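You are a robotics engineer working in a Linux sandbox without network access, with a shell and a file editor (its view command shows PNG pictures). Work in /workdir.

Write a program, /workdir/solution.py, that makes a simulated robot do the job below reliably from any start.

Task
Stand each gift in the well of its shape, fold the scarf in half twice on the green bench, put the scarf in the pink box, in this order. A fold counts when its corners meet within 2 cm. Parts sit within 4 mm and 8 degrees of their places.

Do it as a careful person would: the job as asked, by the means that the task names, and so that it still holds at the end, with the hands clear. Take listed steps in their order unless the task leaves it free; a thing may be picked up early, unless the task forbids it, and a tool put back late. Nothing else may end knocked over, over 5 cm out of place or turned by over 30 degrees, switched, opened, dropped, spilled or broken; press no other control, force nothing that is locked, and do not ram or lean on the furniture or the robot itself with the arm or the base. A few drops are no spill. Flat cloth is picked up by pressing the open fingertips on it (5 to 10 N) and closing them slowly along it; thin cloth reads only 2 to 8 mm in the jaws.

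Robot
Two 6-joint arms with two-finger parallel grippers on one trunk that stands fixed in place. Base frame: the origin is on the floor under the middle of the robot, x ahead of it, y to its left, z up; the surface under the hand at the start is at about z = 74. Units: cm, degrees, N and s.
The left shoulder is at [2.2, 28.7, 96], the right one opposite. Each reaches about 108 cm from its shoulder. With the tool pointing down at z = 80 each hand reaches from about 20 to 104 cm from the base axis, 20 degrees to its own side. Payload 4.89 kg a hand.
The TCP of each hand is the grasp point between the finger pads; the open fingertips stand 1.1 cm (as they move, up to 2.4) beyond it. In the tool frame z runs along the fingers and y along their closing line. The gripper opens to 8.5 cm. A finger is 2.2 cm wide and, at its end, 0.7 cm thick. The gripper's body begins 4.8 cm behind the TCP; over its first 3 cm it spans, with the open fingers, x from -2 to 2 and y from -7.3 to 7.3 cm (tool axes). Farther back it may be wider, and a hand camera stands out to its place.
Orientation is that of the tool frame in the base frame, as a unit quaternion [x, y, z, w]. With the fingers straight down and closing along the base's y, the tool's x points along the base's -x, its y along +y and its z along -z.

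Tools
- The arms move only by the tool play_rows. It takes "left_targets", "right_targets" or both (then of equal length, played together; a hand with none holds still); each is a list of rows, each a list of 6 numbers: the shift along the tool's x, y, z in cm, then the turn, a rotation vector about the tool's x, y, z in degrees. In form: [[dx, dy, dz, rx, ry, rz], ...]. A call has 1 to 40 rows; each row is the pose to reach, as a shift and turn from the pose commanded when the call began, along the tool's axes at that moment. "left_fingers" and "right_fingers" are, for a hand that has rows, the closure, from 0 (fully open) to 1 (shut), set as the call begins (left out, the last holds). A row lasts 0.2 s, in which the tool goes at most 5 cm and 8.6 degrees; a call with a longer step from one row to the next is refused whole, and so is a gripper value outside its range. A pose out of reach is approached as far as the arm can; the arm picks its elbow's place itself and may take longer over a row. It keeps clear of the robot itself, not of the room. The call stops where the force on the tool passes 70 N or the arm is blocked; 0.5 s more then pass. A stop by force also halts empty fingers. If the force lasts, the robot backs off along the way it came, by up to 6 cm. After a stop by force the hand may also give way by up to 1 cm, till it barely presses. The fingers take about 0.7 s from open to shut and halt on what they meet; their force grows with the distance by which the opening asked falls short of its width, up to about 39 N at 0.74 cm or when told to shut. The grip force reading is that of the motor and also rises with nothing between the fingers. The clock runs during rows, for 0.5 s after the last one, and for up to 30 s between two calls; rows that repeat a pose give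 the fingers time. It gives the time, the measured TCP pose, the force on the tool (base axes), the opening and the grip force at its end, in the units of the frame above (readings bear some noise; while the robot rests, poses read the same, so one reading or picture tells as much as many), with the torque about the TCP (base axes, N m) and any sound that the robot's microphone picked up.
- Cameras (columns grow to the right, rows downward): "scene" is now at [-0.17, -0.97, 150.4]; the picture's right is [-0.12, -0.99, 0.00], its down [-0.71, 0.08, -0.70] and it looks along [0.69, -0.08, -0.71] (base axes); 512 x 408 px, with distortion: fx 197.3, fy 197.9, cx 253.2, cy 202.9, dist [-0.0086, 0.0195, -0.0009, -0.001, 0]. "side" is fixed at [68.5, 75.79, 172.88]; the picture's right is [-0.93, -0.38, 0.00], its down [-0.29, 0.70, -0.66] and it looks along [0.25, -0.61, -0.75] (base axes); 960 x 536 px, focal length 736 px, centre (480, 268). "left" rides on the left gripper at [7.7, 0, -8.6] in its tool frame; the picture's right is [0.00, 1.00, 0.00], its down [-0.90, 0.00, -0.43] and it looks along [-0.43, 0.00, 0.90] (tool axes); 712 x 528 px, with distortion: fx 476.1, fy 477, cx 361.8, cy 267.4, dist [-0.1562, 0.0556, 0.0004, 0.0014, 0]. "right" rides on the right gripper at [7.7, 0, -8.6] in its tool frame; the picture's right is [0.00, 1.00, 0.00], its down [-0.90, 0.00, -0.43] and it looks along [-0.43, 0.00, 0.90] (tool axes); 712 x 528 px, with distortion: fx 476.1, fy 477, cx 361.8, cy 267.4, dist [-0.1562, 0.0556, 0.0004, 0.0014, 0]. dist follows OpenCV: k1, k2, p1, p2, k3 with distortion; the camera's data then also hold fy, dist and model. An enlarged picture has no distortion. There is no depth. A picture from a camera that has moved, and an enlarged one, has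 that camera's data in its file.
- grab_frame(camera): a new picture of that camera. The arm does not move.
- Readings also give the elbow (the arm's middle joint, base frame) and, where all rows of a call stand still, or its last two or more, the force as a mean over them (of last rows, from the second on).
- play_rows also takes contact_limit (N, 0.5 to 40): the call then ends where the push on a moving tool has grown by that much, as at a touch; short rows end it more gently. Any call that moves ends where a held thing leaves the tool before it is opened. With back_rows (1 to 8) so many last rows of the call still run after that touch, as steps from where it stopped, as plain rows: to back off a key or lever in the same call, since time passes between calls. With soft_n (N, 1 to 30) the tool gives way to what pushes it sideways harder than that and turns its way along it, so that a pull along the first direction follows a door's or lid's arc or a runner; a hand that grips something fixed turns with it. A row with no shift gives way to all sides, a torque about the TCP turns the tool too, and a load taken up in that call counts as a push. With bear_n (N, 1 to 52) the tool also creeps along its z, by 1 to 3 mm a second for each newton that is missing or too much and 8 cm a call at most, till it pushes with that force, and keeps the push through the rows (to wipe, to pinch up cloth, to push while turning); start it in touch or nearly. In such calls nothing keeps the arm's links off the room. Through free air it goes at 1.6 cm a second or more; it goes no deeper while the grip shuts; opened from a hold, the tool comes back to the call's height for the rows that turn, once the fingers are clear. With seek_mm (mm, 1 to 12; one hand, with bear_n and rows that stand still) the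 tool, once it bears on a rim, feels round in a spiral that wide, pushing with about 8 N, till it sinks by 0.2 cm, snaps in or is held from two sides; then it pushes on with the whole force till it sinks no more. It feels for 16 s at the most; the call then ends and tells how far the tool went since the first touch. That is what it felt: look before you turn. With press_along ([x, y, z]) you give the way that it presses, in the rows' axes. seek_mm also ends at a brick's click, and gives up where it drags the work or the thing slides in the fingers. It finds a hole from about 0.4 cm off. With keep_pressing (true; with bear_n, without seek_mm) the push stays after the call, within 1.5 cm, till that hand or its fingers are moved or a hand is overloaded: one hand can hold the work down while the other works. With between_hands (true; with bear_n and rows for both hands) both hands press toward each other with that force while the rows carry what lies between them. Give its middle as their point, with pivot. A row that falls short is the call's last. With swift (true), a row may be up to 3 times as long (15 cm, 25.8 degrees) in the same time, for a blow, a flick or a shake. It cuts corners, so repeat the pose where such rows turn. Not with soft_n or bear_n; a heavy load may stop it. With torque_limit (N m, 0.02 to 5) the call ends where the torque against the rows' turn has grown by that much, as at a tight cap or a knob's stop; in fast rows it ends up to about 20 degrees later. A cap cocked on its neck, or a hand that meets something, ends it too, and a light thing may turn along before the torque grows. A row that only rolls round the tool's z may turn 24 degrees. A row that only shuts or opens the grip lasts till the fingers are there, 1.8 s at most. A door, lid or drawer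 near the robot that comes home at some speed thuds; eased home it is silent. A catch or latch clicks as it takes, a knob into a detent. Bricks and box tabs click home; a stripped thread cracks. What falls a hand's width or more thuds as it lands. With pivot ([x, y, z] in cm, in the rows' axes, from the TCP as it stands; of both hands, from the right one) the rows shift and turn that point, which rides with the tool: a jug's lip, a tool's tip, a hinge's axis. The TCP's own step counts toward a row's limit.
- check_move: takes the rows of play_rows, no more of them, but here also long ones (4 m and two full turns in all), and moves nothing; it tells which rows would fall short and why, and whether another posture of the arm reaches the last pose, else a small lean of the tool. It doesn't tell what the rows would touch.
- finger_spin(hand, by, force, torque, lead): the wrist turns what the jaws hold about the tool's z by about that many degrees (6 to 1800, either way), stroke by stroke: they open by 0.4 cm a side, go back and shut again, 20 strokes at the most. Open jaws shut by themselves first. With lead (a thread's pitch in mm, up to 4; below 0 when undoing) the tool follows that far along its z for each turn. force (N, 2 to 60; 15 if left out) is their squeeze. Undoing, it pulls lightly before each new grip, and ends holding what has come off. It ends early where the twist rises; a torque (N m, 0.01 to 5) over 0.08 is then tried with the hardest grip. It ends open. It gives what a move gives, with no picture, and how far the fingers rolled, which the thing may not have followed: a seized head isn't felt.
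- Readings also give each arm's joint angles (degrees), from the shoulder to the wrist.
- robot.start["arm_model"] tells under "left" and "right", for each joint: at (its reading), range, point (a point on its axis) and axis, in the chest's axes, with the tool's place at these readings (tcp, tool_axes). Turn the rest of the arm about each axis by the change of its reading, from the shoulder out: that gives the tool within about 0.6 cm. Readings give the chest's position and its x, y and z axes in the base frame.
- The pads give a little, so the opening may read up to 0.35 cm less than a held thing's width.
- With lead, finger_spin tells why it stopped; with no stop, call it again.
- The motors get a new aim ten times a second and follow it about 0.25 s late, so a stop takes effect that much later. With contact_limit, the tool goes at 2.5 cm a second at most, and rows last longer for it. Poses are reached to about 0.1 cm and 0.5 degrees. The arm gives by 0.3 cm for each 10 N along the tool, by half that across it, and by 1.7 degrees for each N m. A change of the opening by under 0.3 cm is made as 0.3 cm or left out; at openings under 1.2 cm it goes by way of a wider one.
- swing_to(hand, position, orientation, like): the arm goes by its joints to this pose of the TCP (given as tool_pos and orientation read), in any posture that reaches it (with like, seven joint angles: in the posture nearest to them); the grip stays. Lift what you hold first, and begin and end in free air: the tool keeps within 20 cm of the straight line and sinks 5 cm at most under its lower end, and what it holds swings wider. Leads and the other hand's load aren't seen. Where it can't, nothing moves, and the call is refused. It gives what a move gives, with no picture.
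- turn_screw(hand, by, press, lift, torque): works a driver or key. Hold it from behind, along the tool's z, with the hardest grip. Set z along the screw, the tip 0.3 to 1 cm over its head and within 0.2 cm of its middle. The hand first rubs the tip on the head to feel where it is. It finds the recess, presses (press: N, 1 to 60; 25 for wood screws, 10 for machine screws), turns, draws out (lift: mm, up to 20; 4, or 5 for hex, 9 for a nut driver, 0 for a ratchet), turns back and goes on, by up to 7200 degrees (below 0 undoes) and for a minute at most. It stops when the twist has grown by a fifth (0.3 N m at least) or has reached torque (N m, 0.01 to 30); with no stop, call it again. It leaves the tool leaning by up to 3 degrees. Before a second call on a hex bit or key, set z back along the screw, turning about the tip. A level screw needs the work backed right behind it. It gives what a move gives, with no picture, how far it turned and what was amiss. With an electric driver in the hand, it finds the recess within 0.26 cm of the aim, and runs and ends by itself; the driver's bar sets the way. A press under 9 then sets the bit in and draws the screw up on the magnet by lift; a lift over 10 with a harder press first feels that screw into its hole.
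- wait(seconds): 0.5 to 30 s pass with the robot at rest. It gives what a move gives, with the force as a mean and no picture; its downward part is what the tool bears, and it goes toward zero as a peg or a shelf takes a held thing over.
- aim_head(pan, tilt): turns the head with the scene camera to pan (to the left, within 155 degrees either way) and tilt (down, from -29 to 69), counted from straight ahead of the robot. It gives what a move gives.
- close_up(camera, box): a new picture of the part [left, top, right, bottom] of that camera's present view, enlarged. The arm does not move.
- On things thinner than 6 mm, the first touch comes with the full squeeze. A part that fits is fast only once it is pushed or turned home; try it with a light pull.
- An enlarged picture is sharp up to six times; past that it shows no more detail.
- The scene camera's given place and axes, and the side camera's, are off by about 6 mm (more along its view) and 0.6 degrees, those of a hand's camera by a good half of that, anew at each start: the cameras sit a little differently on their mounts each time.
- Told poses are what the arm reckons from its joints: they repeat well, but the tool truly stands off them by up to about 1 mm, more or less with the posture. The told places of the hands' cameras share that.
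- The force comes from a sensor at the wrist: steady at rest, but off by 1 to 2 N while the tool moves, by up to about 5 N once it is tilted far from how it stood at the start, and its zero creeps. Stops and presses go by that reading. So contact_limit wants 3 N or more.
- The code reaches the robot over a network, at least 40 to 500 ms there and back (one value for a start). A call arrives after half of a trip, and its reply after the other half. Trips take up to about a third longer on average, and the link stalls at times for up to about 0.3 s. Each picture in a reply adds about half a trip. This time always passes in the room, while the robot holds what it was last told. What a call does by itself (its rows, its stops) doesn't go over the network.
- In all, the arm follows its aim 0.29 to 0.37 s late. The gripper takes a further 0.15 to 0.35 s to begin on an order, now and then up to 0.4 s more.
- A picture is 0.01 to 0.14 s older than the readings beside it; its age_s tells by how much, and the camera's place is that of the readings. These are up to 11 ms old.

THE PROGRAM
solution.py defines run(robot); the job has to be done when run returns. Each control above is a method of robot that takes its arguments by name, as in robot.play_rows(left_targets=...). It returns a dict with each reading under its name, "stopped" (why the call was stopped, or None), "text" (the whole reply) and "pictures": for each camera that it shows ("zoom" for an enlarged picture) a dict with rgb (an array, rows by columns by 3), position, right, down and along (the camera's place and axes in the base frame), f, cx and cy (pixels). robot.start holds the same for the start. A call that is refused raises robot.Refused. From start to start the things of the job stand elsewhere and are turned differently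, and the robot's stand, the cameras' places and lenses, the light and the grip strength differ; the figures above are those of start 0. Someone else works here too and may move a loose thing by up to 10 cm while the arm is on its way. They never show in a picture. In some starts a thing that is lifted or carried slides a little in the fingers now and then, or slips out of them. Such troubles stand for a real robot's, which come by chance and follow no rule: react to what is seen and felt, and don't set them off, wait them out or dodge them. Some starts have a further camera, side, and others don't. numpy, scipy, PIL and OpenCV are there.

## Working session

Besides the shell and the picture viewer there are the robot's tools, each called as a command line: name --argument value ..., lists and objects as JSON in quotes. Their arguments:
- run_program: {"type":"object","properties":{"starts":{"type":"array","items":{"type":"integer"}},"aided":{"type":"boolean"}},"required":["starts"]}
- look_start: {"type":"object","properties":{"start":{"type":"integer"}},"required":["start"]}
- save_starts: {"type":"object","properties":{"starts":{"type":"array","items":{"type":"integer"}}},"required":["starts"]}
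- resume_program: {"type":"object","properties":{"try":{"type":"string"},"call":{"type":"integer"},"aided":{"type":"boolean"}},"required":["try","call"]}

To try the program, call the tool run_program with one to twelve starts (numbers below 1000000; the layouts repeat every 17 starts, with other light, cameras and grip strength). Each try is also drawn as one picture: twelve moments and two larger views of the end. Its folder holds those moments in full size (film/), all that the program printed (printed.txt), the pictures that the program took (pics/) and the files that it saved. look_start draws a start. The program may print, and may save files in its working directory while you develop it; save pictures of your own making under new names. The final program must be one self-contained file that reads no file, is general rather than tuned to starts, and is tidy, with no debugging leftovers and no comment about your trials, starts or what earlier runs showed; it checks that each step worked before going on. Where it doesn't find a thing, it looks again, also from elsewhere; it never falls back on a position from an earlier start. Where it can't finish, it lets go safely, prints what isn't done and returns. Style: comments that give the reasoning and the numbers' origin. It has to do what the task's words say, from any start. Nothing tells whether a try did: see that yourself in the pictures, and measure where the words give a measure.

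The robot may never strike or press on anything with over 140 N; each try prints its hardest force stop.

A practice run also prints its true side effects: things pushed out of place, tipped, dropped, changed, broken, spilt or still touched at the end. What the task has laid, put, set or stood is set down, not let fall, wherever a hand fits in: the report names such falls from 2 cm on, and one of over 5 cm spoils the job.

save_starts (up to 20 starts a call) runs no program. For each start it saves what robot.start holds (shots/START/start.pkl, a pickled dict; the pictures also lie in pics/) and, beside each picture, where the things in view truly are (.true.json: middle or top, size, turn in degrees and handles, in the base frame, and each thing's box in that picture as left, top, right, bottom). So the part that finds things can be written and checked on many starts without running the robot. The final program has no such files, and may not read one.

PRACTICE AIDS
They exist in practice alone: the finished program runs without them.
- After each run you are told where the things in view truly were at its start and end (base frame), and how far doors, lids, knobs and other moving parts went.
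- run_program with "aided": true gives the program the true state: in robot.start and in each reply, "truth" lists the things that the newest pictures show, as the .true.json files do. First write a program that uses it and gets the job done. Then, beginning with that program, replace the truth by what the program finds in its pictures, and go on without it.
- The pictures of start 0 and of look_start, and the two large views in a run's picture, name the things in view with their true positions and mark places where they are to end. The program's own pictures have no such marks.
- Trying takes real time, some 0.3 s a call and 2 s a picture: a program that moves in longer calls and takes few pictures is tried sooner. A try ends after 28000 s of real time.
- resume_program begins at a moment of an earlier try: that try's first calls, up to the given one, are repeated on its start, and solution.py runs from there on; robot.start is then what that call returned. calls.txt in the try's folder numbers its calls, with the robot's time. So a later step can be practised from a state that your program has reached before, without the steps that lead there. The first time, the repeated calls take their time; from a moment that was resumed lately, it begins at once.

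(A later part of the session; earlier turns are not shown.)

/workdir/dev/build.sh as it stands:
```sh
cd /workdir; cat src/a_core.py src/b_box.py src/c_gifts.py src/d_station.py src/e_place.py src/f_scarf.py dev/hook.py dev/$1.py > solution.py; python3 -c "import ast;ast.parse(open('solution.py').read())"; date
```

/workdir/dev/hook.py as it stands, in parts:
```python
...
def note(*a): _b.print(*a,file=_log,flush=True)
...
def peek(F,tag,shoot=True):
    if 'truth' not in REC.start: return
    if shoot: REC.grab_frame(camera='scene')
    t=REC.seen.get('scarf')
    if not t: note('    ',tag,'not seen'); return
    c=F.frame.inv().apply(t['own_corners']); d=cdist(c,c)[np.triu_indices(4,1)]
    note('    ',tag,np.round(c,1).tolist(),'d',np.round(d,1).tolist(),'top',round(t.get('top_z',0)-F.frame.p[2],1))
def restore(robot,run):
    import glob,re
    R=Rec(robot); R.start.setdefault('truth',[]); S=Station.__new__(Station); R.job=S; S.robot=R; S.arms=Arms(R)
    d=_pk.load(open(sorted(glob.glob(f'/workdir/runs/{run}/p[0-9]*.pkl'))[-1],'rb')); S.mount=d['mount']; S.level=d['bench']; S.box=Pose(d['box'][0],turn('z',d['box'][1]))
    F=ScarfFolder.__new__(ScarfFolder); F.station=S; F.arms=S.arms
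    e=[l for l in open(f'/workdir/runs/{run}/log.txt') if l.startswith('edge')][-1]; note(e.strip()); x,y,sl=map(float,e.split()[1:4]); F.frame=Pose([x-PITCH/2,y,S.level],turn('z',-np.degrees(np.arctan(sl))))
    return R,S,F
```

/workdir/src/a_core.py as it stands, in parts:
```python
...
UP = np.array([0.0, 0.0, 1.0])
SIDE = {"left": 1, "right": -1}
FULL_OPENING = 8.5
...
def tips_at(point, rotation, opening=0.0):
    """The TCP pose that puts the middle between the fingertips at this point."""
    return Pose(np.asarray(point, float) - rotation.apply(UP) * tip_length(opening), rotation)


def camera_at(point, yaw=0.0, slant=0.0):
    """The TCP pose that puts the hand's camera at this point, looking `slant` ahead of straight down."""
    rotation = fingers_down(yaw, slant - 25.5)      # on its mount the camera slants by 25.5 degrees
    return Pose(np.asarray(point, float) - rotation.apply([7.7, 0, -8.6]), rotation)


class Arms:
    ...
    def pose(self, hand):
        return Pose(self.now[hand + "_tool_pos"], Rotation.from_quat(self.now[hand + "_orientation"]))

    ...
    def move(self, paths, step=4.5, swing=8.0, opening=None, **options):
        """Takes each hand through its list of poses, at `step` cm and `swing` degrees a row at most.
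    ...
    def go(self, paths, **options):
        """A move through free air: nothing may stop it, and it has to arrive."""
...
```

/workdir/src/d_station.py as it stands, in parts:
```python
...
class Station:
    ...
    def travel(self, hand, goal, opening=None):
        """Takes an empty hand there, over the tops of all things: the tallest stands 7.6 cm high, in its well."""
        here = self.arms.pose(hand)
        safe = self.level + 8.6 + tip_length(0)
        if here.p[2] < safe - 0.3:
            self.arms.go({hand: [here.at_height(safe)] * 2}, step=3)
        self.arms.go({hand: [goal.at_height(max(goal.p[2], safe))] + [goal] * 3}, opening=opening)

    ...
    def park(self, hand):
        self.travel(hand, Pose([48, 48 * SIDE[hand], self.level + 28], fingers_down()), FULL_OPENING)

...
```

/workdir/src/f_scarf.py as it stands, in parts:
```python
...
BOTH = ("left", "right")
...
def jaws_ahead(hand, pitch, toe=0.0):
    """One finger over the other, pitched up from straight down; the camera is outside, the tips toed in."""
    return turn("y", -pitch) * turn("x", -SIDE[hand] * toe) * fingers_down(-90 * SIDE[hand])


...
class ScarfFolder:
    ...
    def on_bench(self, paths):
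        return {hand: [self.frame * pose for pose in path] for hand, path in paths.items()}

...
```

```bash
cd /workdir && cat src/e_place.py; cat dev/g2.py dev/g3.py dev/g4.py; sh dev/build.sh g5
```

```text
# ---------------------------------------------------------------- step 1: the gifts go into their wells

HAND = "right"
LEVEL_WAYS = np.array([[1.0, 0, 0], [0, 1.0, 0]])
SURE = 0.42         # edge support; from near, a gift gets 0.5 or more and any other gift's shape under 0.4
LOOKOUTS = [(-13, 8), (-8, -30), (-17, -12), (6, -34), (-10, 34), (4, 0), (-10, -55), (18, -20), (14, 30)]  # box's frame


class GiftPlacer:
    def __init__(self, station):
        self.station, self.arms = station, station.arms
        self.loose = {}             # gift: where it was last seen
        self.first_seen = {}
        self.seated = []

    def well(self, gift):
        return self.station.box * Pose([*WELLS[gift.name][0], WELL_FLOOR])

    def surface_under(self, point):
        """The height of what a gift would stand on here; None on the box's walls."""
        local = self.station.box.inv().apply(point)
        beyond_wall = (np.abs(local[:2]) - np.array(BOX_SIZE) / 2).max()
        if abs(beyond_wall) < 0.9:
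            return None
        return self.station.level + (0 if beyond_wall > 0 else INSERT_TOP if local[1] < INSERT_EDGE else BOX_FLOOR)

    def obstacles(self, but):
        """Points on the box's rim and on the other gifts."""
        box = self.station.box
        points = [box.apply(along_outline(rectangle(*np.subtract(BOX_SIZE, wall)), BOX_RIM, 0.5)[0]) for wall in (0, 0.5)]
        stands = {**self.loose, **{gift: self.well(gift) for gift in self.seated}}
        return np.vstack(points + [pose.apply(gift.hull) for gift, pose in stands.items() if gift is not but])

    # ---- finding

    def sightings(self, view, around):
        """Tries each gift that is still out at each odd spot of the picture: (score, gift, pose)."""
        bench_tint = self.station.bench_tint(view)
        for spot in odd_spots(view, plan_grid(around + 2 * UP, (22, 32), 0.25)):
            level = self.surface_under(spot)
            if level is None or any(np.linalg.norm((self.well(gift).p - spot)[:2]) < 3 for gift in self.seated):
                continue
            for gift in GIFTS:
                if gift not in self.seated:
                    pose, support = fit_gift(view, gift, Pose(spot).at_height(level), 1.5 * LEVEL_WAYS, UP, gift.period / 2)
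                    score = support - 0.5 * max(0, tint_error(view, gift, pose, bench_tint) - 0.1)
                    if score > SURE and self.surface_under(pose.p) == level:
                        yield score, gift, pose

    def search(self, last_seen):
        """Looks where the missing gifts were last, then all over the bench, till each is found."""
        places = [pose.at_height(self.station.level).p for pose in last_seen]
        places += [self.station.box.apply([x, y, 0]) for x, y in LOOKOUTS]
        known, found = dict(self.loose), []
        for place in places:
            if len(self.loose) + len(self.seated) == len(GIFTS):
                return
            try:
                found += self.sightings(self.station.look_at(place + [4, 0, 0], 36, 20), place)
            except Trouble:
                continue
            self.loose = dict(known)
            for score, gift, pose in sorted(found, key=lambda sighting: -sighting[0]):
                if gift not in self.loose and all(np.linalg.norm(pose.p - other.p) > 2.5 for other in self.loose.values()):
                    self.loose[gift] = pose
                    if len(known) + len(self.seated): note("  found", gift.name, pose.p, round(score, 2), err(gift, pose))

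    # ---- planning

    def grip_poses(self, gift, stand, width, ways, lean, spare, obstacles):
        """The hand's poses round a gift that stands there, roomiest first: (room, pose)."""
        tips = stand.p + (gift.grip_height + 1.1 * np.sin(np.radians(lean))) * UP       # a finger is 2.2 cm wide
        poses = [tips_at(tips, fingers_down(wrap(stand.yaw + way - 90, 180), lean), width) for way in ways]
        rated = [(min(hand_clearance(pose, width + spare, obstacles), 0.8), pose) for pose in poses]
        return sorted(rated, key=lambda entry: abs(wrap(entry[1].yaw - 180)) / 1000 - entry[0])

    def grips(self, gift):
        """The ways to take a gift to its well, best first: (merit, width, pose at the bench, pose at the well)."""
        obstacles, options = self.obstacles(gift), []
        for rank, (width, ways) in enumerate(gift.grips):
            for lean in (0, 16):        # leaning, the hand reaches 4 cm farther
                room, pick = self.grip_poses(gift, self.loose[gift], width, ways, lean, 1.4, obstacles)[0]
                for room_there, put in self.grip_poses(gift, self.well(gift), width, ways, lean, 0.8, obstacles)[:3]:
                    options.append((min(room, room_there + 0.3, 0.6) - 0.35 * rank - 0.005 * lean, width, pick, put))
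        return sorted(options, key=lambda option: -option[0])

    def best_grip(self, gift):
        for _, width, pick, put in self.grips(gift):
            if self.arms.reaches(HAND, [put + [2, 0, 6]]) and self.arms.reaches(HAND, [pick + [1, 0, 6]]):
                return width, pick, put
        raise Trouble(f"the {gift.name} or its well is out of reach")

    def route(self, gift, start, goal):
        """The foot's way from start to goal: as low as things allow, so that a gift that slips has not far to fall."""
        box, level = self.station.box, self.station.level
        lid = box.apply(plan_grid(BOX_RIM * UP, np.array(BOX_SIZE) / 2 - 1, 2.0).reshape(-1, 3))
        obstacles = np.vstack([self.obstacles(gift), lid])
        shares = np.linspace(0, 1, max(3, int(np.linalg.norm(goal - start) / 1.2)))[:, None]
        routes = []
        for bulge in (0, 3, -3, 6, -6, 10, -10):
            way = start + shares * (goal - start) + bulge * np.sin(np.pi * shares) * unit(np.cross(goal - start, UP))
            # The gift and the fingers round it take up 3.8 cm to each side; 1.3 cm leaves room for a slide in the jaws.
            over = obstacles[:, 2] + 1.3 - np.maximum(cdist(way[:, :2], obstacles[:, :2]) - 3.8, 0)
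            way[:, 2] = np.maximum(over.max(1), level + 1.5)
            if way[:, 0].min() > min(start[0], goal[0]) - 0.5:          # never out toward the bench's edge
                routes.append((way[:, 2].mean() + way[:, 2].max() + 0.05 * abs(bulge), way))
        return min(routes, key=lambda route: route[0])[1]

    # ---- handling

    def approach(self, gift):
        """Hovers over the gift and makes sure of its place. Returns the grip."""
        for _ in range(3):
            width, pick, put = self.best_grip(gift)
            self.station.travel(HAND, pick.at_height(self.station.level + 10), width + 1.4)
            view, was = self.station.look(), self.loose.pop(gift)
            pose, support = fit_gift(view, gift, was, 1.5 * LEVEL_WAYS, UP, gift.period / 2)
            note("  hover", gift.name, round(support, 2), pose.p - was.p, err(gift, pose))
            if support < SURE:
                raise Trouble(f"the {gift.name} is not where it was seen")
            self.loose[gift] = pose
            self.first_seen.setdefault(gift, pose)
            if np.linalg.norm(pose.p - was.p) < 0.8:
                break
        return self.best_grip(gift)

    def pick_up(self, gift, width, pick):
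        """Grips the gift. Returns its pose in the hand, as the camera sees it."""
        self.arms.go({HAND: [pick.at_height(self.arms.pose(HAND).p[2])] * 2}, opening=width + 1.4)
        stand = self.loose.pop(gift)
        if self.arms.move({HAND: [pick]}, step=1, contact_limit=6):
            raise Trouble(f"the fingers met something on their way round the {gift.name}")
        self.arms.settle(HAND, pick)
        self.arms.set_jaws([HAND], width - 1.2)         # 0.74 cm short of its width gives the full grip
        view = self.station.look()
        hand = self.station.hand_in(view)
        # The jaws centre and square it better than the camera could tell; only its place along them is left to see.
        held = pick.inv() * stand
        pose, support = fit_gift(view, gift, (hand * held).at_height(stand.p[2]), [0.8 * heading(hand.yaw)], UP, 0)
        held = hand.inv() * pose
        note("  grip", self.arms.opening(HAND), round(support, 2), held.p, err(gift, pose))
        if not -0.4 < self.arms.opening(HAND) - width < 0.25:
            raise Trouble(f"the jaws do not read the width of the {gift.name}")
        return held

    def carry(self, gift, held, put):
        """Takes the gift to over the place where it stands when the hand is at `put`."""
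        here = self.arms.pose(HAND)
        way = self.route(gift, (here * held).p, (put * held).p)
        twist = (put.r * here.r.inv()).as_rotvec()
        poses = []
        for point, share in zip(way, np.linspace(0, 1, len(way))):
            rotation = Rotation.from_rotvec(twist * share) * here.r
            poses.append(Pose(point - rotation.apply(held.p), rotation))
        self.arms.go({HAND: poses[:1] * 3 + poses + poses[-1:] * 2}, step=2)

    def slid(self, gift, held):
        """The gift's pose in the hand now; one that slides does so downward, as its weight pulls it."""
        view = self.station.look()
        hand = self.station.hand_in(view)
        pose, support = fit_gift(view, gift, hand * held + -0.6 * UP, [0.9 * UP], UP, 0)
        drop = (hand * held).p[2] - pose.p[2]
        note("  slid", round(drop, 2), round(support, 2), err(gift, pose))
        return hand.inv() * pose if drop > 0.2 else held

    def lower_into(self, put):
        """Lowers the gift; if it lands on the rim, 1 cm high, tries again a little to each side. Tells if it went in."""
        ahead, aside = heading(put.yaw), heading(put.yaw + 90)
        for x, y in ((0, 0), (0.13, 0), (-0.13, 0), (0, 0.12), (0, -0.12), (0.28, 0), (-0.28, 0), (0.45, 0), (-0.45, 0)):
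            aim = put + (x * ahead + y * aside)
            above = aim + 1.5 * UP
            self.arms.go({HAND: [self.arms.pose(HAND).at_height(above.p[2]), above, above]}, step=1)
            self.arms.settle(HAND, above)
            stopped = self.arms.move({HAND: [aim + -0.8 * UP]}, step=0.2, contact_limit=4)
            note("  in", x, y, bool(stopped), self.arms.pose(HAND).p - put.p, self.arms.now["right_wrist_force"])
            if self.arms.pose(HAND).p[2] < put.p[2] + 0.5:
                return True
        return False

    def put_back(self, gift, held):
        """Sets the gift down where it first stood; there it rights itself for a new grip."""
        here = self.arms.pose(HAND)
        put = here + (self.first_seen[gift].p - (here * held).p)
        self.carry(gift, held, put)
        self.arms.move({HAND: [put + -1.0 * UP]}, step=0.3, contact_limit=4)

    def let_go(self):
        """Opens the jaws a little and draws them straight up."""
        self.arms.set_jaws([HAND], min(self.arms.opening(HAND) + 0.8, FULL_OPENING))
        here = self.arms.pose(HAND)
        top = here.at_height(max(here.p[2], self.station.level + 10.5))
        self.arms.move({HAND: [here + 1.5 * UP, top, top, top]}, step=2)

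    def sits_in_well(self, view, gift):
        """On the rim it would stand 1 cm higher, which the slanting camera sees as a shift of half that."""
        well = self.well(gift)
        pose, support = fit_gift(view, gift.in_well(), well, LEVEL_WAYS, UP, 20 if gift.period else 0)
        note("  sits", gift.name, round(support, 2), pose.p - well.p, round(pose.yaw - well.yaw, 1), err(gift, pose))
        return support > SURE - 0.05 and np.linalg.norm(pose.p - well.p) < 0.35

    def place(self, gift):
        width, pick, put = self.approach(gift)
        note(gift.name, "t", self.arms.now["clock"], width, round(wrap(pick.yaw - 180)), round(wrap(put.yaw - 180)))
        held = self.pick_up(gift, width, pick)
        well, yaw = self.well(gift), (put * held).yaw
        well = Pose(well.p, turn("z", yaw - (wrap(yaw - well.yaw, gift.period) if gift.period else 0)))
        self.carry(gift, held, well * held.inv())
        held = self.slid(gift, held)
        if not self.lower_into(well * held.inv()):
            self.put_back(gift, held)
            raise Trouble(f"the {gift.name} did not go into its well")
        self.let_go()
        if not self.sits_in_well(self.station.look(), gift):
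            raise Trouble(f"the {gift.name} does not sit in its well")
        self.seated.append(gift)

    def run(self):
        last_seen = []
        for _ in range(len(GIFTS) + 8):
            self.search(last_seen)
            if not self.loose:
                break
            # The list's order puts the tall ones last; one that is hemmed in waits till its neighbours are gone.
            gift = max(filter(self.loose.get, GIFTS), key=lambda gift: min(self.grips(gift)[0][0], 0.4))
            try:
                self.place(gift)
            except Trouble as trouble:
                note("TROUBLE", trouble)
                last_seen = [self.arms.pose(HAND)]
                self.loose.pop(gift, None)
                self.let_go()
        note("END", self.arms.now["clock"], [gift.name for gift in GIFTS if gift not in self.seated])
def run(robot):
    R=Rec(robot); S=Station(R); R.job=S; S.survey(); GiftPlacer(S).run()
def run(robot):
    R=Rec(robot); S=Station(R); R.job=S; S.survey(); GiftPlacer(S).run()
    try: ScarfFolder(S).run()
    except Trouble as e: note('TROUBLE',e,R.n); R.grab_frame(camera='scene')
def run(robot):
    R=Rec(robot); S=Station(R); R.job=S; S.survey()
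    try: ScarfFolder(S).run()
    except Trouble as e: note('TROUBLE',e,R.n); R.grab_frame(camera='scene')
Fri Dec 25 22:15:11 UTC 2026
```

resume_program --try "023_start3" --call 50 --aided true

```text
start 3: the program ran to its end; ended at 191 s after 56 calls; force stops 0; side effects: none; picture: runs/024_start3/film.png
truly, at the start (base frame, cm): ring box middle [68.6, -27.8, 75.5], turned -161.0 degrees; scent bottle middle [68.8, -18.6, 76.2], turned 99.0 degrees; pill box middle [66.8, -12.3, 75.2], turned 74.0 degrees; lipstick case middle [89.1, -63.3, 77.2], turned -77.0 degrees; scarf ring middle [81.7, -55.9, 75.2], turned 116.0 degrees; brooch box middle [76.6, -67.1, 75.4], turned 72.0 degrees; locket box middle [67.1, -51.1, 75.3], turned -157.0 degrees; scarf middle [91.5, 10.9, 74.1], its own corners [[71.7, 26.4, 74.0], [75.4, -8.6, 74.0], [111.3, -4.9, 74.0], [107.5, 30.4, 74.0]], 100% lying open; green bench top [97.7, -27.5, 74.0], turned -90.0 degrees; pink box top [89.0, -27.5, 74.4], turned -90.0 degrees
truly, at the end (base frame, cm): ring box middle [68.6, -27.8, 75.5], turned -161.0 degrees; scent bottle middle [68.8, -18.6, 76.2], turned 99.0 degrees; pill box middle [66.8, -12.3, 75.2], turned 74.0 degrees; lipstick case middle [89.1, -63.3, 77.2], turned -77.0 degrees; scarf ring middle [81.7, -55.9, 75.2], turned 116.0 degrees; brooch box middle [76.6, -67.1, 75.4], turned 72.0 degrees; locket box middle [67.1, -51.1, 75.3], turned -157.0 degrees; scarf middle [69.1, 11.6, 74.3], its own corners [[61.3, 3.2, 73.8], [61.1, 2.7, 74.2], [60.5, 2.7, 74.2], [61.1, 3.3, 73.8]], 26% lying open; green bench top [97.7, -27.5, 74.0], turned -90.0 degrees; pink box top [89.0, -27.5, 74.4], turned -90.0 degrees; folded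 teal t-shirt middle [84.4, 52.3, 77.1], turned -89.0 degrees; folded teal t-shirt middle [83.6, 52.9, 79.2], turned -91.0 degrees; folded teal t-shirt middle [84.2, 52.7, 75.0], turned -89.0 degrees
```

```bash
cd /workdir && cat runs/024_start3/log.txt; tail -5 runs/024_start3/calls.txt; ls runs/024_start3 runs/024_start3/pics
```

```text
edge 62.64862271104537 -15.045214678061598 0.0 0.0
     released [[19.9, 43.5, 1.9], [19.8, 8.4, 2.1], [20.4, 7.8, 0.1], [20.6, 43.8, 0.1]] d [35.1, 35.7, 2.0, 2.2, 35.5, 36.0] top 2.1
  pat [([-0.4, 0.6, 0.1], array([0.04, 0.01, 0.35])), ([0.3, -0.1, 1.2], array([ 0.03, -0.01,  0.3 ]))]
  piece [11.65 26.  ] 0.0 18.15 36.45 views 1
     true [[20.0, 43.5, 1.8], [19.8, 8.3, 1.7], [20.4, 7.8, 0.1], [20.6, 43.8, 0.1]] d [35.2, 35.7, 1.8, 1.8, 35.5, 36.0] top 1.8
  slid None [([1.0, 1.5, 4.2], array([ 0.1 ,  0.11, -0.05])), ([1.6, -0.8, 5.0], array([-0.01, -0.05, -0.05]))]
  piece [17.08 26.31] 0.3 33.9 18.06 views 2
     true [[33.3, 17.6, 1.3], [-1.8, 17.8, 2.0], [-2.2, 17.0, -0.1], [33.6, 17.3, 0.1]] d [35.1, 35.5, 1.3, 2.3, 35.5, 35.8] top 2.0
  hem [(0.15, [-1.2, -0.7, 0.7]), (0.15, [0.4, 1.9, 0.3])]
  fold left flap 2.02 far 20.28 y 33.23661516988493
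  fold right flap 1.92 far 20.29 y 19.179353774735475
     pulled [[19.7, 17.6, 1.7], [-13.5, 17.6, 7.6], [-13.5, 17.1, 7.6], [20.1, 17.2, 0.1]] d [33.7, 33.7, 1.7, 0.5, 34.4, 34.4] top 7.6
     over [[20.2, 17.5, 0.2], [18.7, 17.7, 2.9], [18.7, 17.1, 3.0], [20.2, 17.2, 0.1]] d [3.1, 3.2, 0.3, 0.6, 3.2, 3.3] top 3.3
  held [0.15, 0.15]
     released [[20.2, 17.5, 0.2], [20.9, 17.6, 0.6], [20.9, 17.0, 0.8], [20.2, 17.2, 0.1]] d [0.8, 1.0, 0.3, 0.6, 0.9, 1.0] top 2.3
  pat [([-0.1, 0.6, 0.2], array([ 0.01, -0.08,  0.39])), ([0.3, 0.0, 1.0], array([0.  , 0.14, 0.52]))]
  piece [12.55 26.3 ] 0.0 18.15 18.45 views 1
     true [[20.2, 17.5, 0.2], [20.9, 17.6, 0.3], [20.9, 17.0, 0.6], [20.2, 17.2, 0.1]] d [0.7, 0.9, 0.3, 0.7, 0.8, 0.9] top 2.2
FOLD 2 48
  slid None [([0.3, 1.0, 2.4], array([ 0.04, -0.1 , -0.03])), ([3.7, 0.0, 10.5], array([ 0.3 ,  0.15, -0.11]))]
   STOP call 55 191.1 stopped in row 3 (right hand): the held thing left the tool; the commanded pose is now the measured one
TROUBLE a move was stopped: stopped in row 3 (right hand): the held thing left the tool; the commanded pose is now the measured one 55
102 183.3 s play_rows
103 185.2 s play_rows
104 190.0 s play_rows
105 191.1 s play_rows
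106 191.2 s grab_frame
runs/024_start3:
calls.txt
film
film.png
log.txt
p000.pkl
p001.pkl
p002.pkl
p003.pkl
p004.pkl
p005.pkl
p006.pkl
p007.pkl
p008.pkl
pics
printed.txt
solution.py

runs/024_start3/pics:
066_scene.json
066_scene.png
076_right.json
076_right.png
091_right.json
091_right.png
096_right.json
096_right.png
106_scene.json
106_scene.png
108_scene.json
108_scene.png
111_scene.json
111_scene.png
120_right.json
120_right.png
130_scene.json
130_scene.png
```

View /workdir/runs/024_start3/film.png

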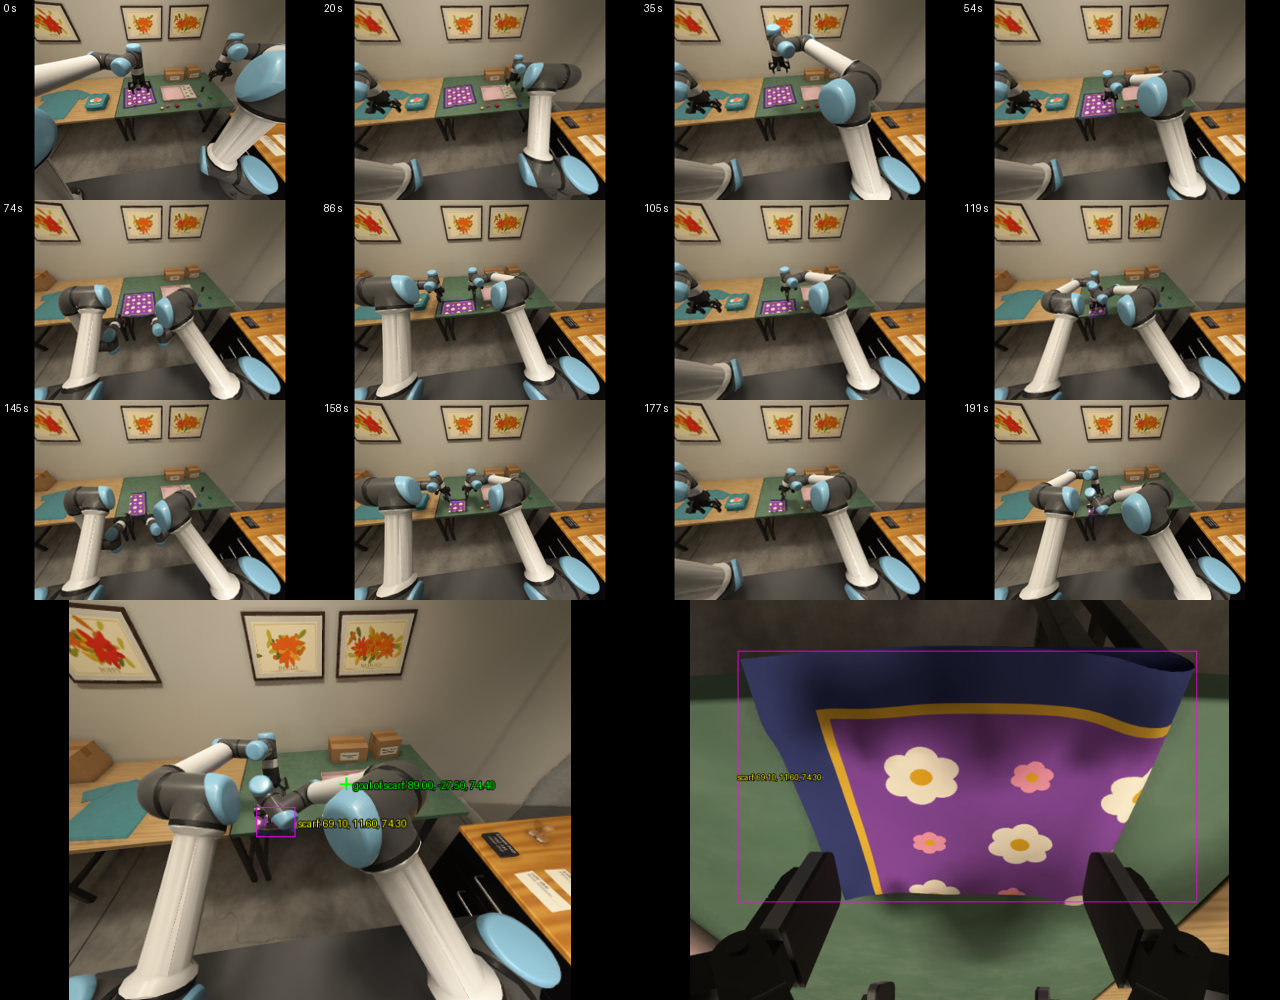

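```bash
cd /workdir && python3 -c "
import cv2,numpy as np
ims=[cv2.imread(f'runs/024_start3/pics/{n}.png') for n in ['076_right','091_right','096_right','120_right']]
cv2.imwrite('v/a.png',np.vstack([np.hstack(ims[:2]),np.hstack(ims[2:])]))
"
```

```text
(no output)
```

View /workdir/v/a.png

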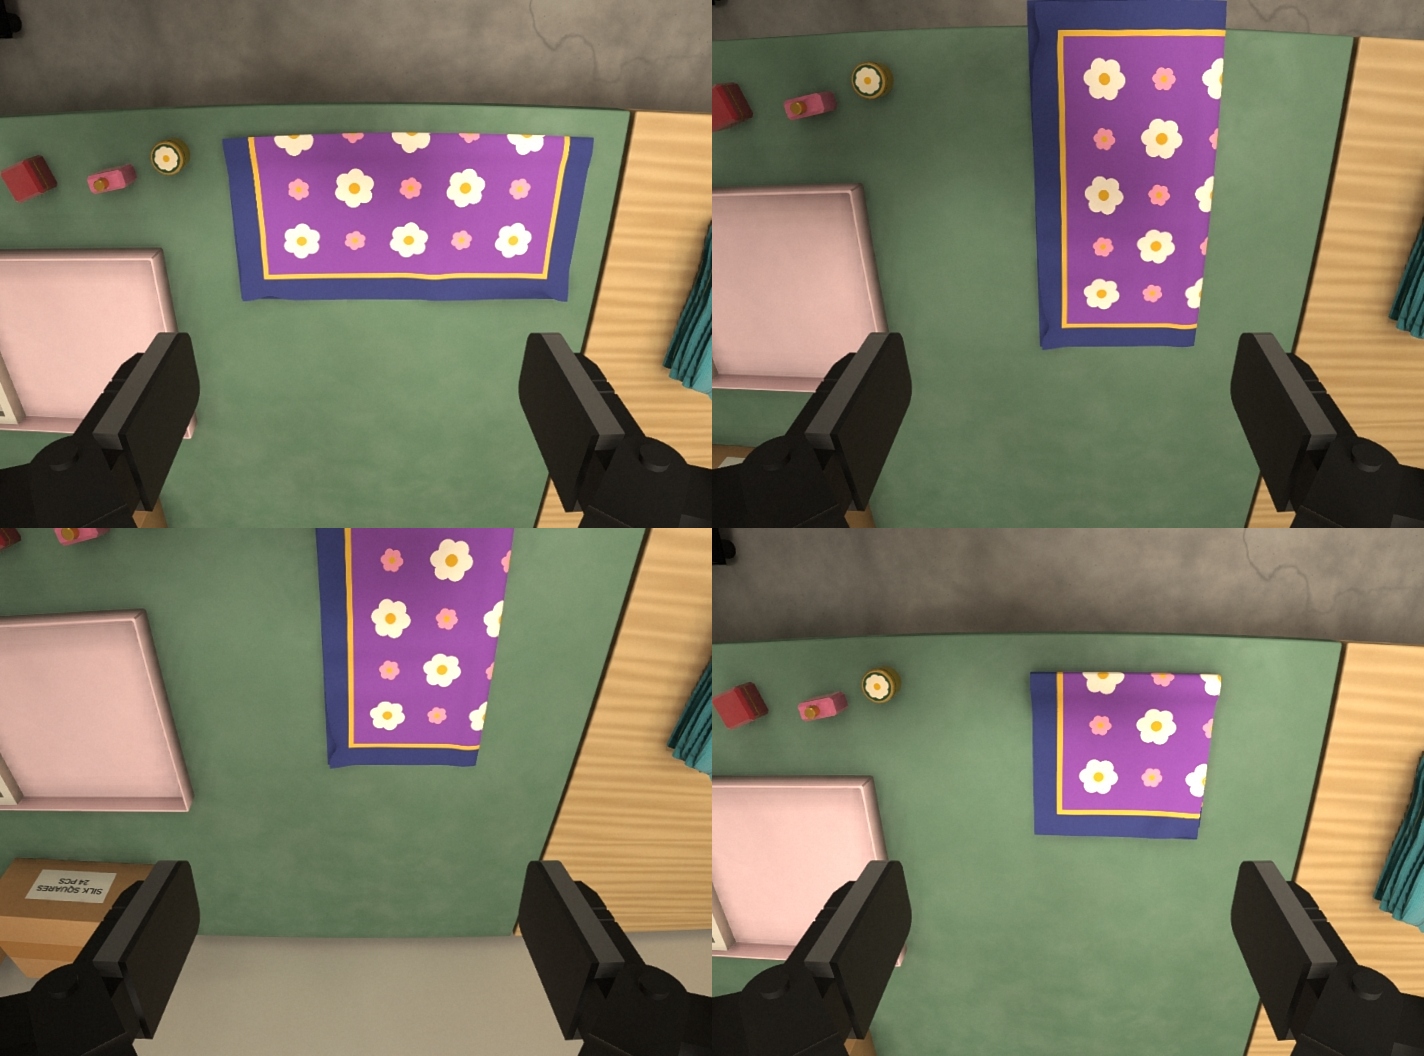

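```bash
cd /workdir && cat > dev/g6.py <<'EOF'
def run(robot):
    R,S,F=restore(robot,'023_start3'); A=S.arms
    c={h:tips_at([20.28-1.2,26+SIDE[h]*16.55,0],jaws_ahead(h,0)) for h in BOTH}
    try:
        peek(F,'held')
        A.move({h:[A.pose(h)]*4 for h in BOTH},opening=FULL_OPENING)
        peek(F,'open')
        A.move(F.on_bench({h:[c[h]+[-2,0,5],c[h]+[-2,0,12]] for h in BOTH}),step=2)
        peek(F,'released')
        S.park('left')
        def low():
            S.travel('right',F.frame*camera_at([20,-8,17],90,45),FULL_OPENING); 
            R.close_up(camera='right',box=[230,170,490,360])
            S.travel('right',F.frame*camera_at([2,9,17],0,45),FULL_OPENING); 
            R.close_up(camera='right',box=[230,170,490,360])
        low()
        for h in ('right','left'): S.travel(h,F.frame*c[h]+10*UP,0.0)
        # left: hard press on the crease; right: swipe outward
        c['left']=c['left']+[-1.0,-1.0,0]; r0=c['right']+[-4,3,0]
        A.go(F.on_bench({'left':[c['left']+UP]*2,'right':[r0+UP]*2}),step=2)
        A.move({'left':[A.pose('left')]*14},bear_n=12); note(A.now['left_wrist_force'],A.pose('left').p-(F.frame*c['left']).p)
        peek(F,'pressed')
        A.go(F.on_bench({'right':[r0+0.3*UP,c['right']+[2.5,-2,0.3]]}),step=0.7)
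        peek(F,'swiped')
        A.move({h:[A.pose(h)+10*UP] for h in BOTH},step=2)
        peek(F,'after')
        S.park('left'); low()
    except Trouble as e: note('TROUBLE',e,R.n); R.grab_frame(camera='scene')
EOF
sh dev/build.sh g6; sed -n 44,52p runs/023_start3/calls.txt; cat runs/023_start15/log.txt | tail -32
```

```text
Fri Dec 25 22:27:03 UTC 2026
44 67.9 s play_rows
45 69.4 s play_rows
46 71.7 s play_rows
47 73.7 s play_rows
48 76.6 s play_rows
49 76.7 s grab_frame
50 82.2 s play_rows
51 82.2 s grab_frame
52 84.8 s play_rows
     true [[20.2, 42.3, 1.1], [19.8, 7.1, 1.9], [20.6, 6.8, 0.0], [20.4, 42.8, 0.0]] d [35.2, 35.5, 1.2, 2.1, 35.8, 36.0] top 1.9
FOLD 1 100.2 56
  slid None [([1.8, 1.2, 3.3], array([ 0.1 ,  0.01, -0.03])), ([1.9, -1.1, 4.5], array([ 0.1 , -0.03, -0.03]))]
  piece [16.9  24.92] 0.8 33.54 17.91 views 2
     true [[33.1, 16.1, 0.6], [-2.0, 16.5, 1.7], [-2.2, 15.6, -0.4], [33.7, 16.0, 0.0]] d [35.1, 35.3, 0.9, 2.3, 35.7, 35.9] top 1.7
  hem [(0.17, [0.0, 0.6, 4.0]), (0.17, [1.0, -0.9, -0.9])]
  fold left flap 2.45 far 20.28 y 31.613501655605084
  fold right flap 2.21 far 20.28 y 17.705962741793222
     pulled [[19.7, 15.6, 1.0], [-13.5, 16.3, 7.6], [-13.5, 15.6, 7.5], [20.2, 15.5, 0.0]] d [33.9, 33.8, 1.1, 0.7, 34.6, 34.5] top 8.1
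     over [[20.2, 15.8, 0.1], [18.5, 16.2, 2.8], [18.5, 15.6, 3.0], [20.2, 15.4, 0.0]] d [3.2, 3.4, 0.4, 0.6, 3.4, 3.5] top 3.1
  held [0.17, 0.17]
   MOVED folded teal t-shirt [78.6, 48.0, 79.2] [79.2, 47.7, 75.0] 0 call 87 pic 16
  piece [12.7  24.41] 2.9 17.99 18.31 views 1
     true [[21.2, 15.8, 0.0], [21.7, 16.4, 0.5], [21.7, 15.8, 0.9], [21.1, 15.5, 0.0]] d [0.9, 1.0, 0.3, 0.7, 1.2, 1.1] top 1.8
FOLD 2 167.8 87
  slid None [([-2.2, -0.2, 4.2], array([ 0. , -0. , -0.1])), ([3.2, -0.8, 7.2], array([ 0.06,  0.13, -0.11]))]
  piece [14.17 25.47] 2.5 18.11 18.0 views 1
     true [[5.9, 16.6, 0.1], [6.1, 16.1, 0.0], [5.5, 16.1, 0.0], [6.1, 16.5, 0.0]] d [0.5, 0.6, 0.2, 0.6, 0.4, 0.7] top 2.2
  slid None [([2.2, 0.1, 3.5], array([ 0.01,  0.05, -0.05]))]
  piece [ 8.27 25.1 ] 0.0 16.05 18.0 views 1
     true [[-0.7, 16.2, -0.1], [-1.3, 16.0, -0.1], [-2.3, 16.4, -0.3], [1.7, 16.2, 0.0]] d [0.6, 1.6, 2.4, 1.1, 3.0, 4.0] top 2.2
  slid None [([1.4, 0.4, 1.7], array([0.02, 0.09, 0.02]))]
  piece [ 8.05 25.02] 0.0 15.6 18.15 views 1
     true [[-1.0, 16.0, -0.1], [-1.7, 15.9, -0.2], [-2.7, 16.3, -0.4], [1.4, 16.1, 0.0]] d [0.7, 1.8, 2.4, 1.1, 3.1, 4.1] top 2.2
TURNED 224.0 116
  hem [(0.17, [1.0, -0.8, 0.5])]
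     hang [[12.2, 23.7, 26.0], [11.9, 24.1, 26.9], [11.4, 25.0, 27.6], [1.3, 16.4, 0.2]] d [1.0, 2.2, 28.9, 1.2, 29.7, 30.4] top 27.6
     laid [[31.1, -20.4, 2.2], [34.2, -19.5, 3.1], [33.6, -19.7, 4.4], [8.6, -2.4, 0.3]] d [3.4, 3.4, 28.9, 1.4, 30.9, 30.7] top 5.1
  held 0.17
  piece [ 23.38 -11.21] -8.0 24.56 18.38 views 1
     true [[31.4, -20.6, 1.8], [33.7, -20.9, 2.4], [32.6, -21.8, 3.4], [8.6, -2.5, 0.3]] d [2.4, 2.3, 29.1, 1.7, 31.2, 31.0] top 5.1
DONE 259.0
```

resume_program --try "023_start3" --call 50 --aided true

```text
start 3: the program ran to its end; ended at 125 s after 24 calls; force stops 0; side effects: none; picture: runs/025_start3/film.png
truly, at the start (base frame, cm): ring box middle [68.6, -27.8, 75.5], turned -161.0 degrees; scent bottle middle [68.8, -18.6, 76.2], turned 99.0 degrees; pill box middle [66.8, -12.3, 75.2], turned 74.0 degrees; lipstick case middle [89.1, -63.3, 77.2], turned -77.0 degrees; scarf ring middle [81.7, -55.9, 75.2], turned 116.0 degrees; brooch box middle [76.6, -67.1, 75.4], turned 72.0 degrees; locket box middle [67.1, -51.1, 75.3], turned -157.0 degrees; scarf middle [91.5, 10.9, 74.1], its own corners [[71.7, 26.4, 74.0], [75.4, -8.6, 74.0], [111.3, -4.9, 74.0], [107.5, 30.4, 74.0]], 100% lying open; green bench top [97.7, -27.5, 74.0], turned -90.0 degrees; pink box top [89.0, -27.5, 74.4], turned -90.0 degrees
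truly, at the end (base frame, cm): ring box middle [68.6, -27.8, 75.5], turned -161.0 degrees; scent bottle middle [68.8, -18.6, 76.2], turned 99.0 degrees; pill box middle [66.8, -12.3, 75.2], turned 74.0 degrees; lipstick case middle [89.1, -63.3, 77.2], turned -77.0 degrees; scarf ring middle [81.7, -55.9, 75.2], turned 116.0 degrees; brooch box middle [76.6, -67.1, 75.4], turned 72.0 degrees; locket box middle [67.1, -51.1, 75.3], turned -157.0 degrees; scarf middle [78.0, 9.0, 74.5], its own corners [[85.2, 24.7, 74.0], [84.5, -9.6, 74.6], [87.4, -6.7, 74.0], [83.0, 28.2, 74.0]], 44% lying open; green bench top [97.7, -27.5, 74.0], turned -90.0 degrees; pink box top [89.0, -27.5, 74.4], turned -90.0 degrees; pink box middle [89.0, -33.5, 75.5], turned -90.0 degrees; folded teal t-shirt middle [83.6, 52.9, 79.2], turned -91.0 degrees; folded teal t-shirt middle [84.4, 52.3, 77.1], turned -89.0 degrees; folded teal t-shirt middle [84.2, 52.7, 75.0], turned -89.0 degrees
```

```bash
cd /workdir && cat runs/025_start3/log.txt; ls runs/025_start3/pics
```

```text
edge 62.64862271104537 -15.045214678061598 0.0 0.0
     held [[18.0, 43.4, 3.3], [18.0, 8.4, 3.2], [20.4, 7.8, 0.1], [20.6, 43.8, 0.1]] d [35.0, 35.8, 4.1, 4.0, 35.6, 36.0] top 3.3
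     open [[20.0, 43.5, 1.9], [19.8, 8.4, 2.1], [20.4, 7.8, 0.1], [20.6, 43.8, 0.1]] d [35.1, 35.7, 1.9, 2.2, 35.5, 36.0] top 2.1
     released [[20.0, 43.5, 1.9], [19.8, 8.4, 2.1], [20.4, 7.8, 0.1], [20.6, 43.8, 0.1]] d [35.1, 35.7, 1.9, 2.2, 35.5, 36.0] top 2.1
[-4.0, 0.4, 12.9] [-0.02  0.01  0.11]
     pressed [[20.3, 43.6, 0.5], [19.8, 8.4, 2.0], [20.4, 7.8, 0.1], [20.6, 43.8, 0.1]] d [35.2, 35.8, 0.5, 2.1, 35.5, 36.0] top 2.0
     swiped [[19.5, 43.2, 0.3], [23.0, 7.2, 1.2], [24.5, 8.6, 0.1], [20.6, 43.8, 0.1]] d [36.2, 35.0, 1.3, 2.3, 36.7, 35.4] top 3.4
     after [[22.6, 39.7, 0.1], [21.9, 5.4, 0.7], [24.8, 8.3, 0.1], [20.4, 43.2, 0.1]] d [34.3, 31.5, 4.1, 4.1, 37.8, 35.2] top 3.6
065_scene.json
065_scene.png
067_scene.json
067_scene.png
069_scene.json
069_scene.png
073_zoom.json
073_zoom.png
075_zoom.json
075_zoom.png
082_scene.json
082_scene.png
084_scene.json
084_scene.png
086_scene.json
086_scene.png
089_zoom.json
089_zoom.png
092_zoom.json
092_zoom.png
```

```bash
cd /workdir && python3 -c "
import cv2,numpy as np
ims=[cv2.resize(cv2.imread(f'runs/025_start3/pics/{n}_zoom.png'),(712,520)) for n in ['073','075','089','092']]
cv2.imwrite('v/a.png',np.vstack([np.hstack(ims[:2]),np.hstack(ims[2:])]))
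"; tail -26 runs/025_start3/calls.txt
```

```text
49 76.7 s grab_frame
50 82.2 s play_rows
51 82.2 s grab_frame
52 84.8 s play_rows
53 84.8 s grab_frame
54 87.0 s play_rows
55 87.0 s grab_frame
56 90.8 s play_rows
57 92.6 s play_rows
58 92.7 s close_up
59 96.4 s play_rows
60 96.5 s close_up
61 100.2 s play_rows
62 103.9 s play_rows
63 106.0 s play_rows
64 109.4 s play_rows
65 109.5 s grab_frame
66 113.0 s play_rows
67 113.1 s grab_frame
68 115.0 s play_rows
69 115.1 s grab_frame
70 118.8 s play_rows
71 120.6 s play_rows
72 120.7 s close_up
73 124.4 s play_rows
74 124.5 s close_up
```

View /workdir/v/a.png

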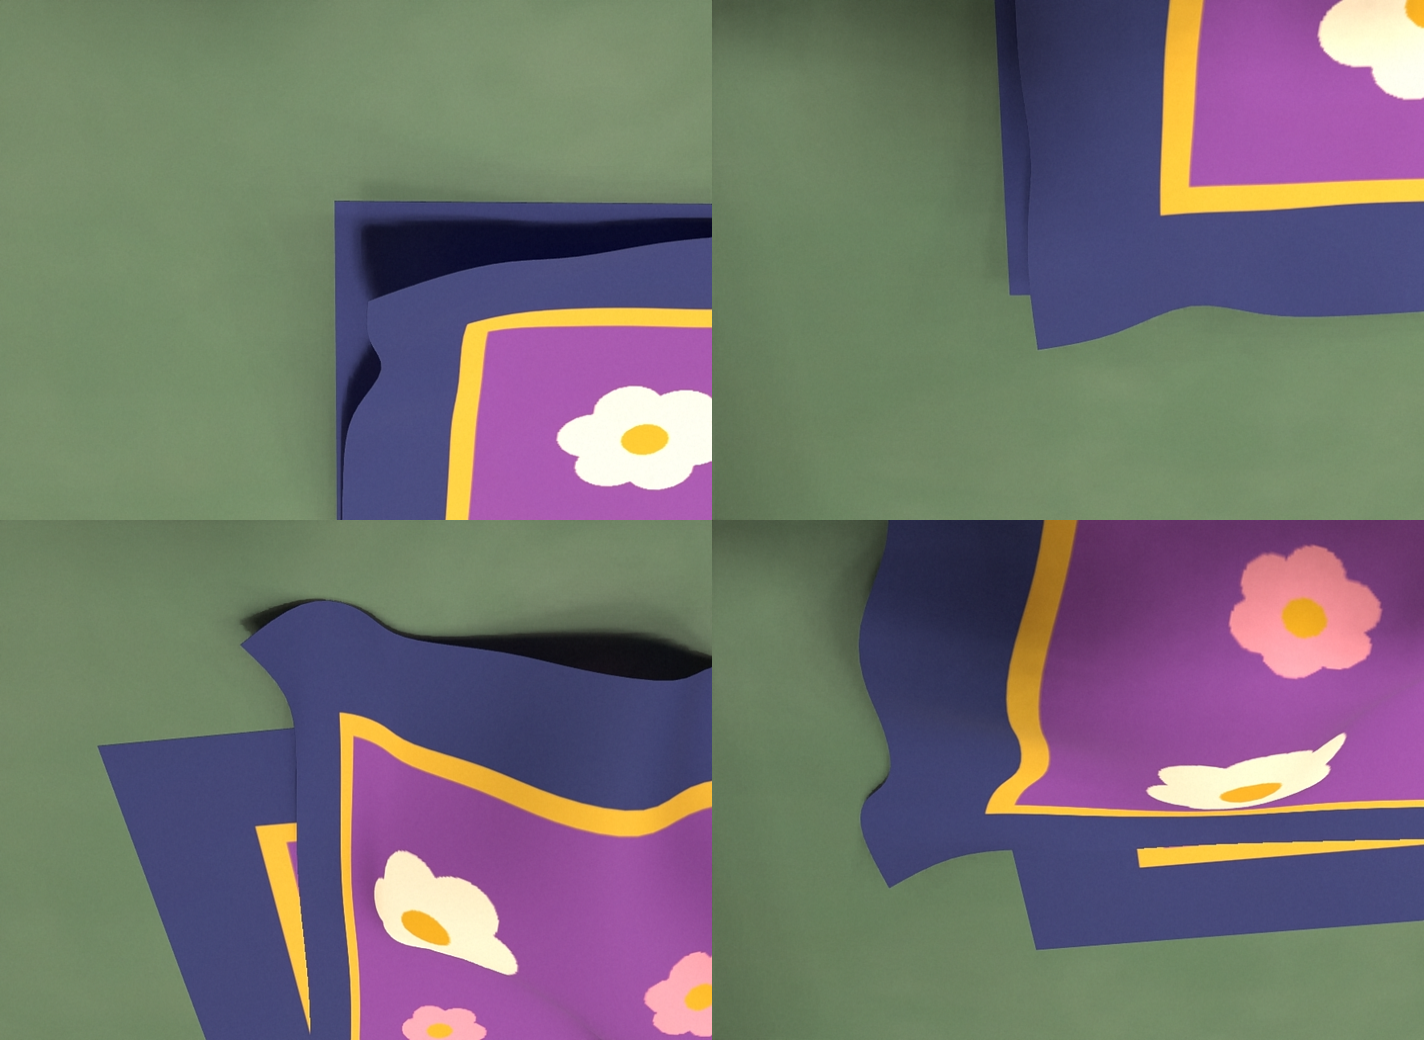

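```bash
cd /workdir && head -20 runs/023_start3/log.txt; echo; head -16 runs/023_start15/log.txt; ls runs/023_start3/pics; ls runs
```

```text
cal [ 89.   -33.4   73.94] -0.055622313463947005 [ 0.1   0.27  0.    0.24 -0.06 -0.01] 0.9777542372881356 73.94
edge 62.64862271104537 -15.045214678061598 0.0 0.0
   MOVED folded teal t-shirt [84.4, 52.3, 77.1] [84.2, 52.7, 75.0] 0 call 20 pic 5
  piece [29.52 26.01] 6.0 37.09 35.25 views 2
     true [[9.1, 41.4, 0.1], [12.8, 6.4, 0.1], [48.7, 10.1, 0.1], [44.9, 45.4, 0.1]] d [35.2, 50.5, 36.0, 36.1, 50.5, 35.5] top 1.6
  slid None [([2.0, -0.8, 3.5], array([ 0.06,  0.01, -0.04])), ([2.4, 0.3, 4.5], array([ 0.05, -0.03, -0.03]))]
  piece [16.82 26.  ] 0.0 33.15 35.7 views 2
     true [[-2.4, 43.9, -0.7], [-2.4, 8.1, -0.6], [33.3, 7.9, 0.1], [33.5, 43.9, 0.1]] d [35.8, 50.7, 35.9, 35.7, 50.7, 36.0] top 0.5
  hem [(0.15, [-1.0, -1.1, 0.0]), (0.15, [1.8, 1.5, 0.7])]
  fold left flap 2.6 far 20.28 y 41.8499870300293
  fold right flap 2.6 far 20.28 y 10.14999771118164
     pulled [[-13.2, 43.4, 7.5], [-13.2, 8.4, 7.6], [20.5, 7.8, 0.1], [20.7, 43.8, 0.1]] d [35.0, 49.6, 34.7, 34.5, 49.6, 36.0] top 7.6
     over [[18.0, 43.4, 3.3], [18.0, 8.4, 3.2], [20.4, 7.8, 0.1], [20.6, 43.8, 0.1]] d [35.0, 35.8, 4.1, 4.0, 35.6, 36.0] top 3.3
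  held [0.15, 0.15]
   MOVED folded teal t-shirt [83.6, 52.9, 79.2] [84.2, 52.7, 75.0] 0 call 57 pic 11
  piece [11.72 26.  ] 0.0 18.15 36.3 views 1
     true [[20.0, 43.5, 1.9], [19.8, 8.4, 2.1], [20.4, 7.8, 0.1], [20.6, 43.8, 0.1]] d [35.1, 35.7, 1.9, 2.2, 35.5, 36.0] top 2.1
FOLD 1 93.9 57
  slid None [([1.1, 0.9, 3.2], array([ 0.01,  0.03, -0.03])), ([2.0, -1.1, 4.8], array([ 0.02, -0.06,  0.  ]))]
TROUBLE the left hand did not get to [ 48.  48. 102.] 65

cal [ 83.91 -38.4   73.96] 0.0914112492535985 [-0.39  0.15  0.3  -0.31 -0.63 -0.05] 0.9819915254237288 73.96
edge 57.557921010035095 -20.045643352050973 0.0 0.0
  piece [24.09 24.88] 14.0 36.73 35.3 views 2
     true [[2.1, 37.4, 0.0], [10.5, 3.2, 0.0], [45.5, 11.8, 0.0], [37.0, 46.2, 0.0]] d [35.2, 50.4, 36.0, 36.0, 50.5, 35.4] top 1.5
  slid None [([1.4, -1.6, 4.0], array([ 0.02, -0.04,  0.02])), ([1.5, -0.3, 3.9], array([0.06, 0.04, 0.01]))]
  piece [16.83 24.88] 0.0 33.15 35.85 views 2
     true [[-2.3, 42.7, -0.8], [-2.2, 6.8, -0.7], [33.6, 6.8, 0.0], [33.5, 42.8, 0.0]] d [35.9, 50.8, 35.8, 35.8, 50.7, 36.0] top 0.3
  hem [(0.17, [0.0, 0.1, 3.5]), (0.17, [0.8, -1.2, -0.4])]
  fold left flap 2.6 far 20.28 y 40.79999923706055
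  fold right flap 2.6 far 20.28 y 8.950000762939453
     pulled [[-13.3, 42.2, 7.5], [-13.1, 7.2, 7.5], [20.5, 6.8, 0.0], [20.4, 42.8, 0.0]] d [35.0, 49.5, 34.5, 34.4, 49.5, 36.0] top 7.5
     over [[18.1, 42.2, 3.0], [18.0, 7.0, 3.0], [20.6, 6.8, 0.0], [20.4, 42.8, 0.0]] d [35.2, 35.6, 3.8, 4.0, 36.0, 36.0] top 3.0
  held [0.17, 0.17]
   MOVED folded teal t-shirt [78.6, 48.0, 79.2] [79.2, 47.7, 75.0] 0 call 56 pic 11
  piece [11.5  24.88] 0.0 18.0 36.15 views 1
     true [[20.2, 42.3, 1.1], [19.8, 7.1, 1.9], [20.6, 6.8, 0.0], [20.4, 42.8, 0.0]] d [35.2, 35.5, 1.2, 2.1, 35.8, 36.0] top 1.9
000_left.json
000_left.png
000_right.json
000_right.png
000_scene.json
000_scene.png
000_side.json
000_side.png
005_right.json
005_right.png
011_right.json
011_right.png
014_right.json
014_right.png
016_right.json
016_right.png
020_right.json
020_right.png
024_right.json
024_right.png
030_right.json
030_right.png
044_right.json
044_right.png
049_right.json
049_right.png
060_scene.json
060_scene.png
063_scene.json
063_scene.png
070_right.json
070_right.png
082_scene.json
082_scene.png
002_start0
003_start0
004_start0
004_start17
005_start34
005_start51
005_start68
005_start85
006_start19
006_start2
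007_start19
007_start2
008_start2
009_start2
010_start19
010_start2
010_start36
010_start53
011_start19
011_start2
012_start2
013_start2
014_start2
015_start2
016_start2
017_start2
018_start2
019_start0
019_start6
020_start109
020_start1201
020_start20
020_start38
020_start6
020_start8
021_start15
021_start3
022_start0
022_start15
022_start2
022_start6
023_start15
023_start3
024_start3
025_start3
```

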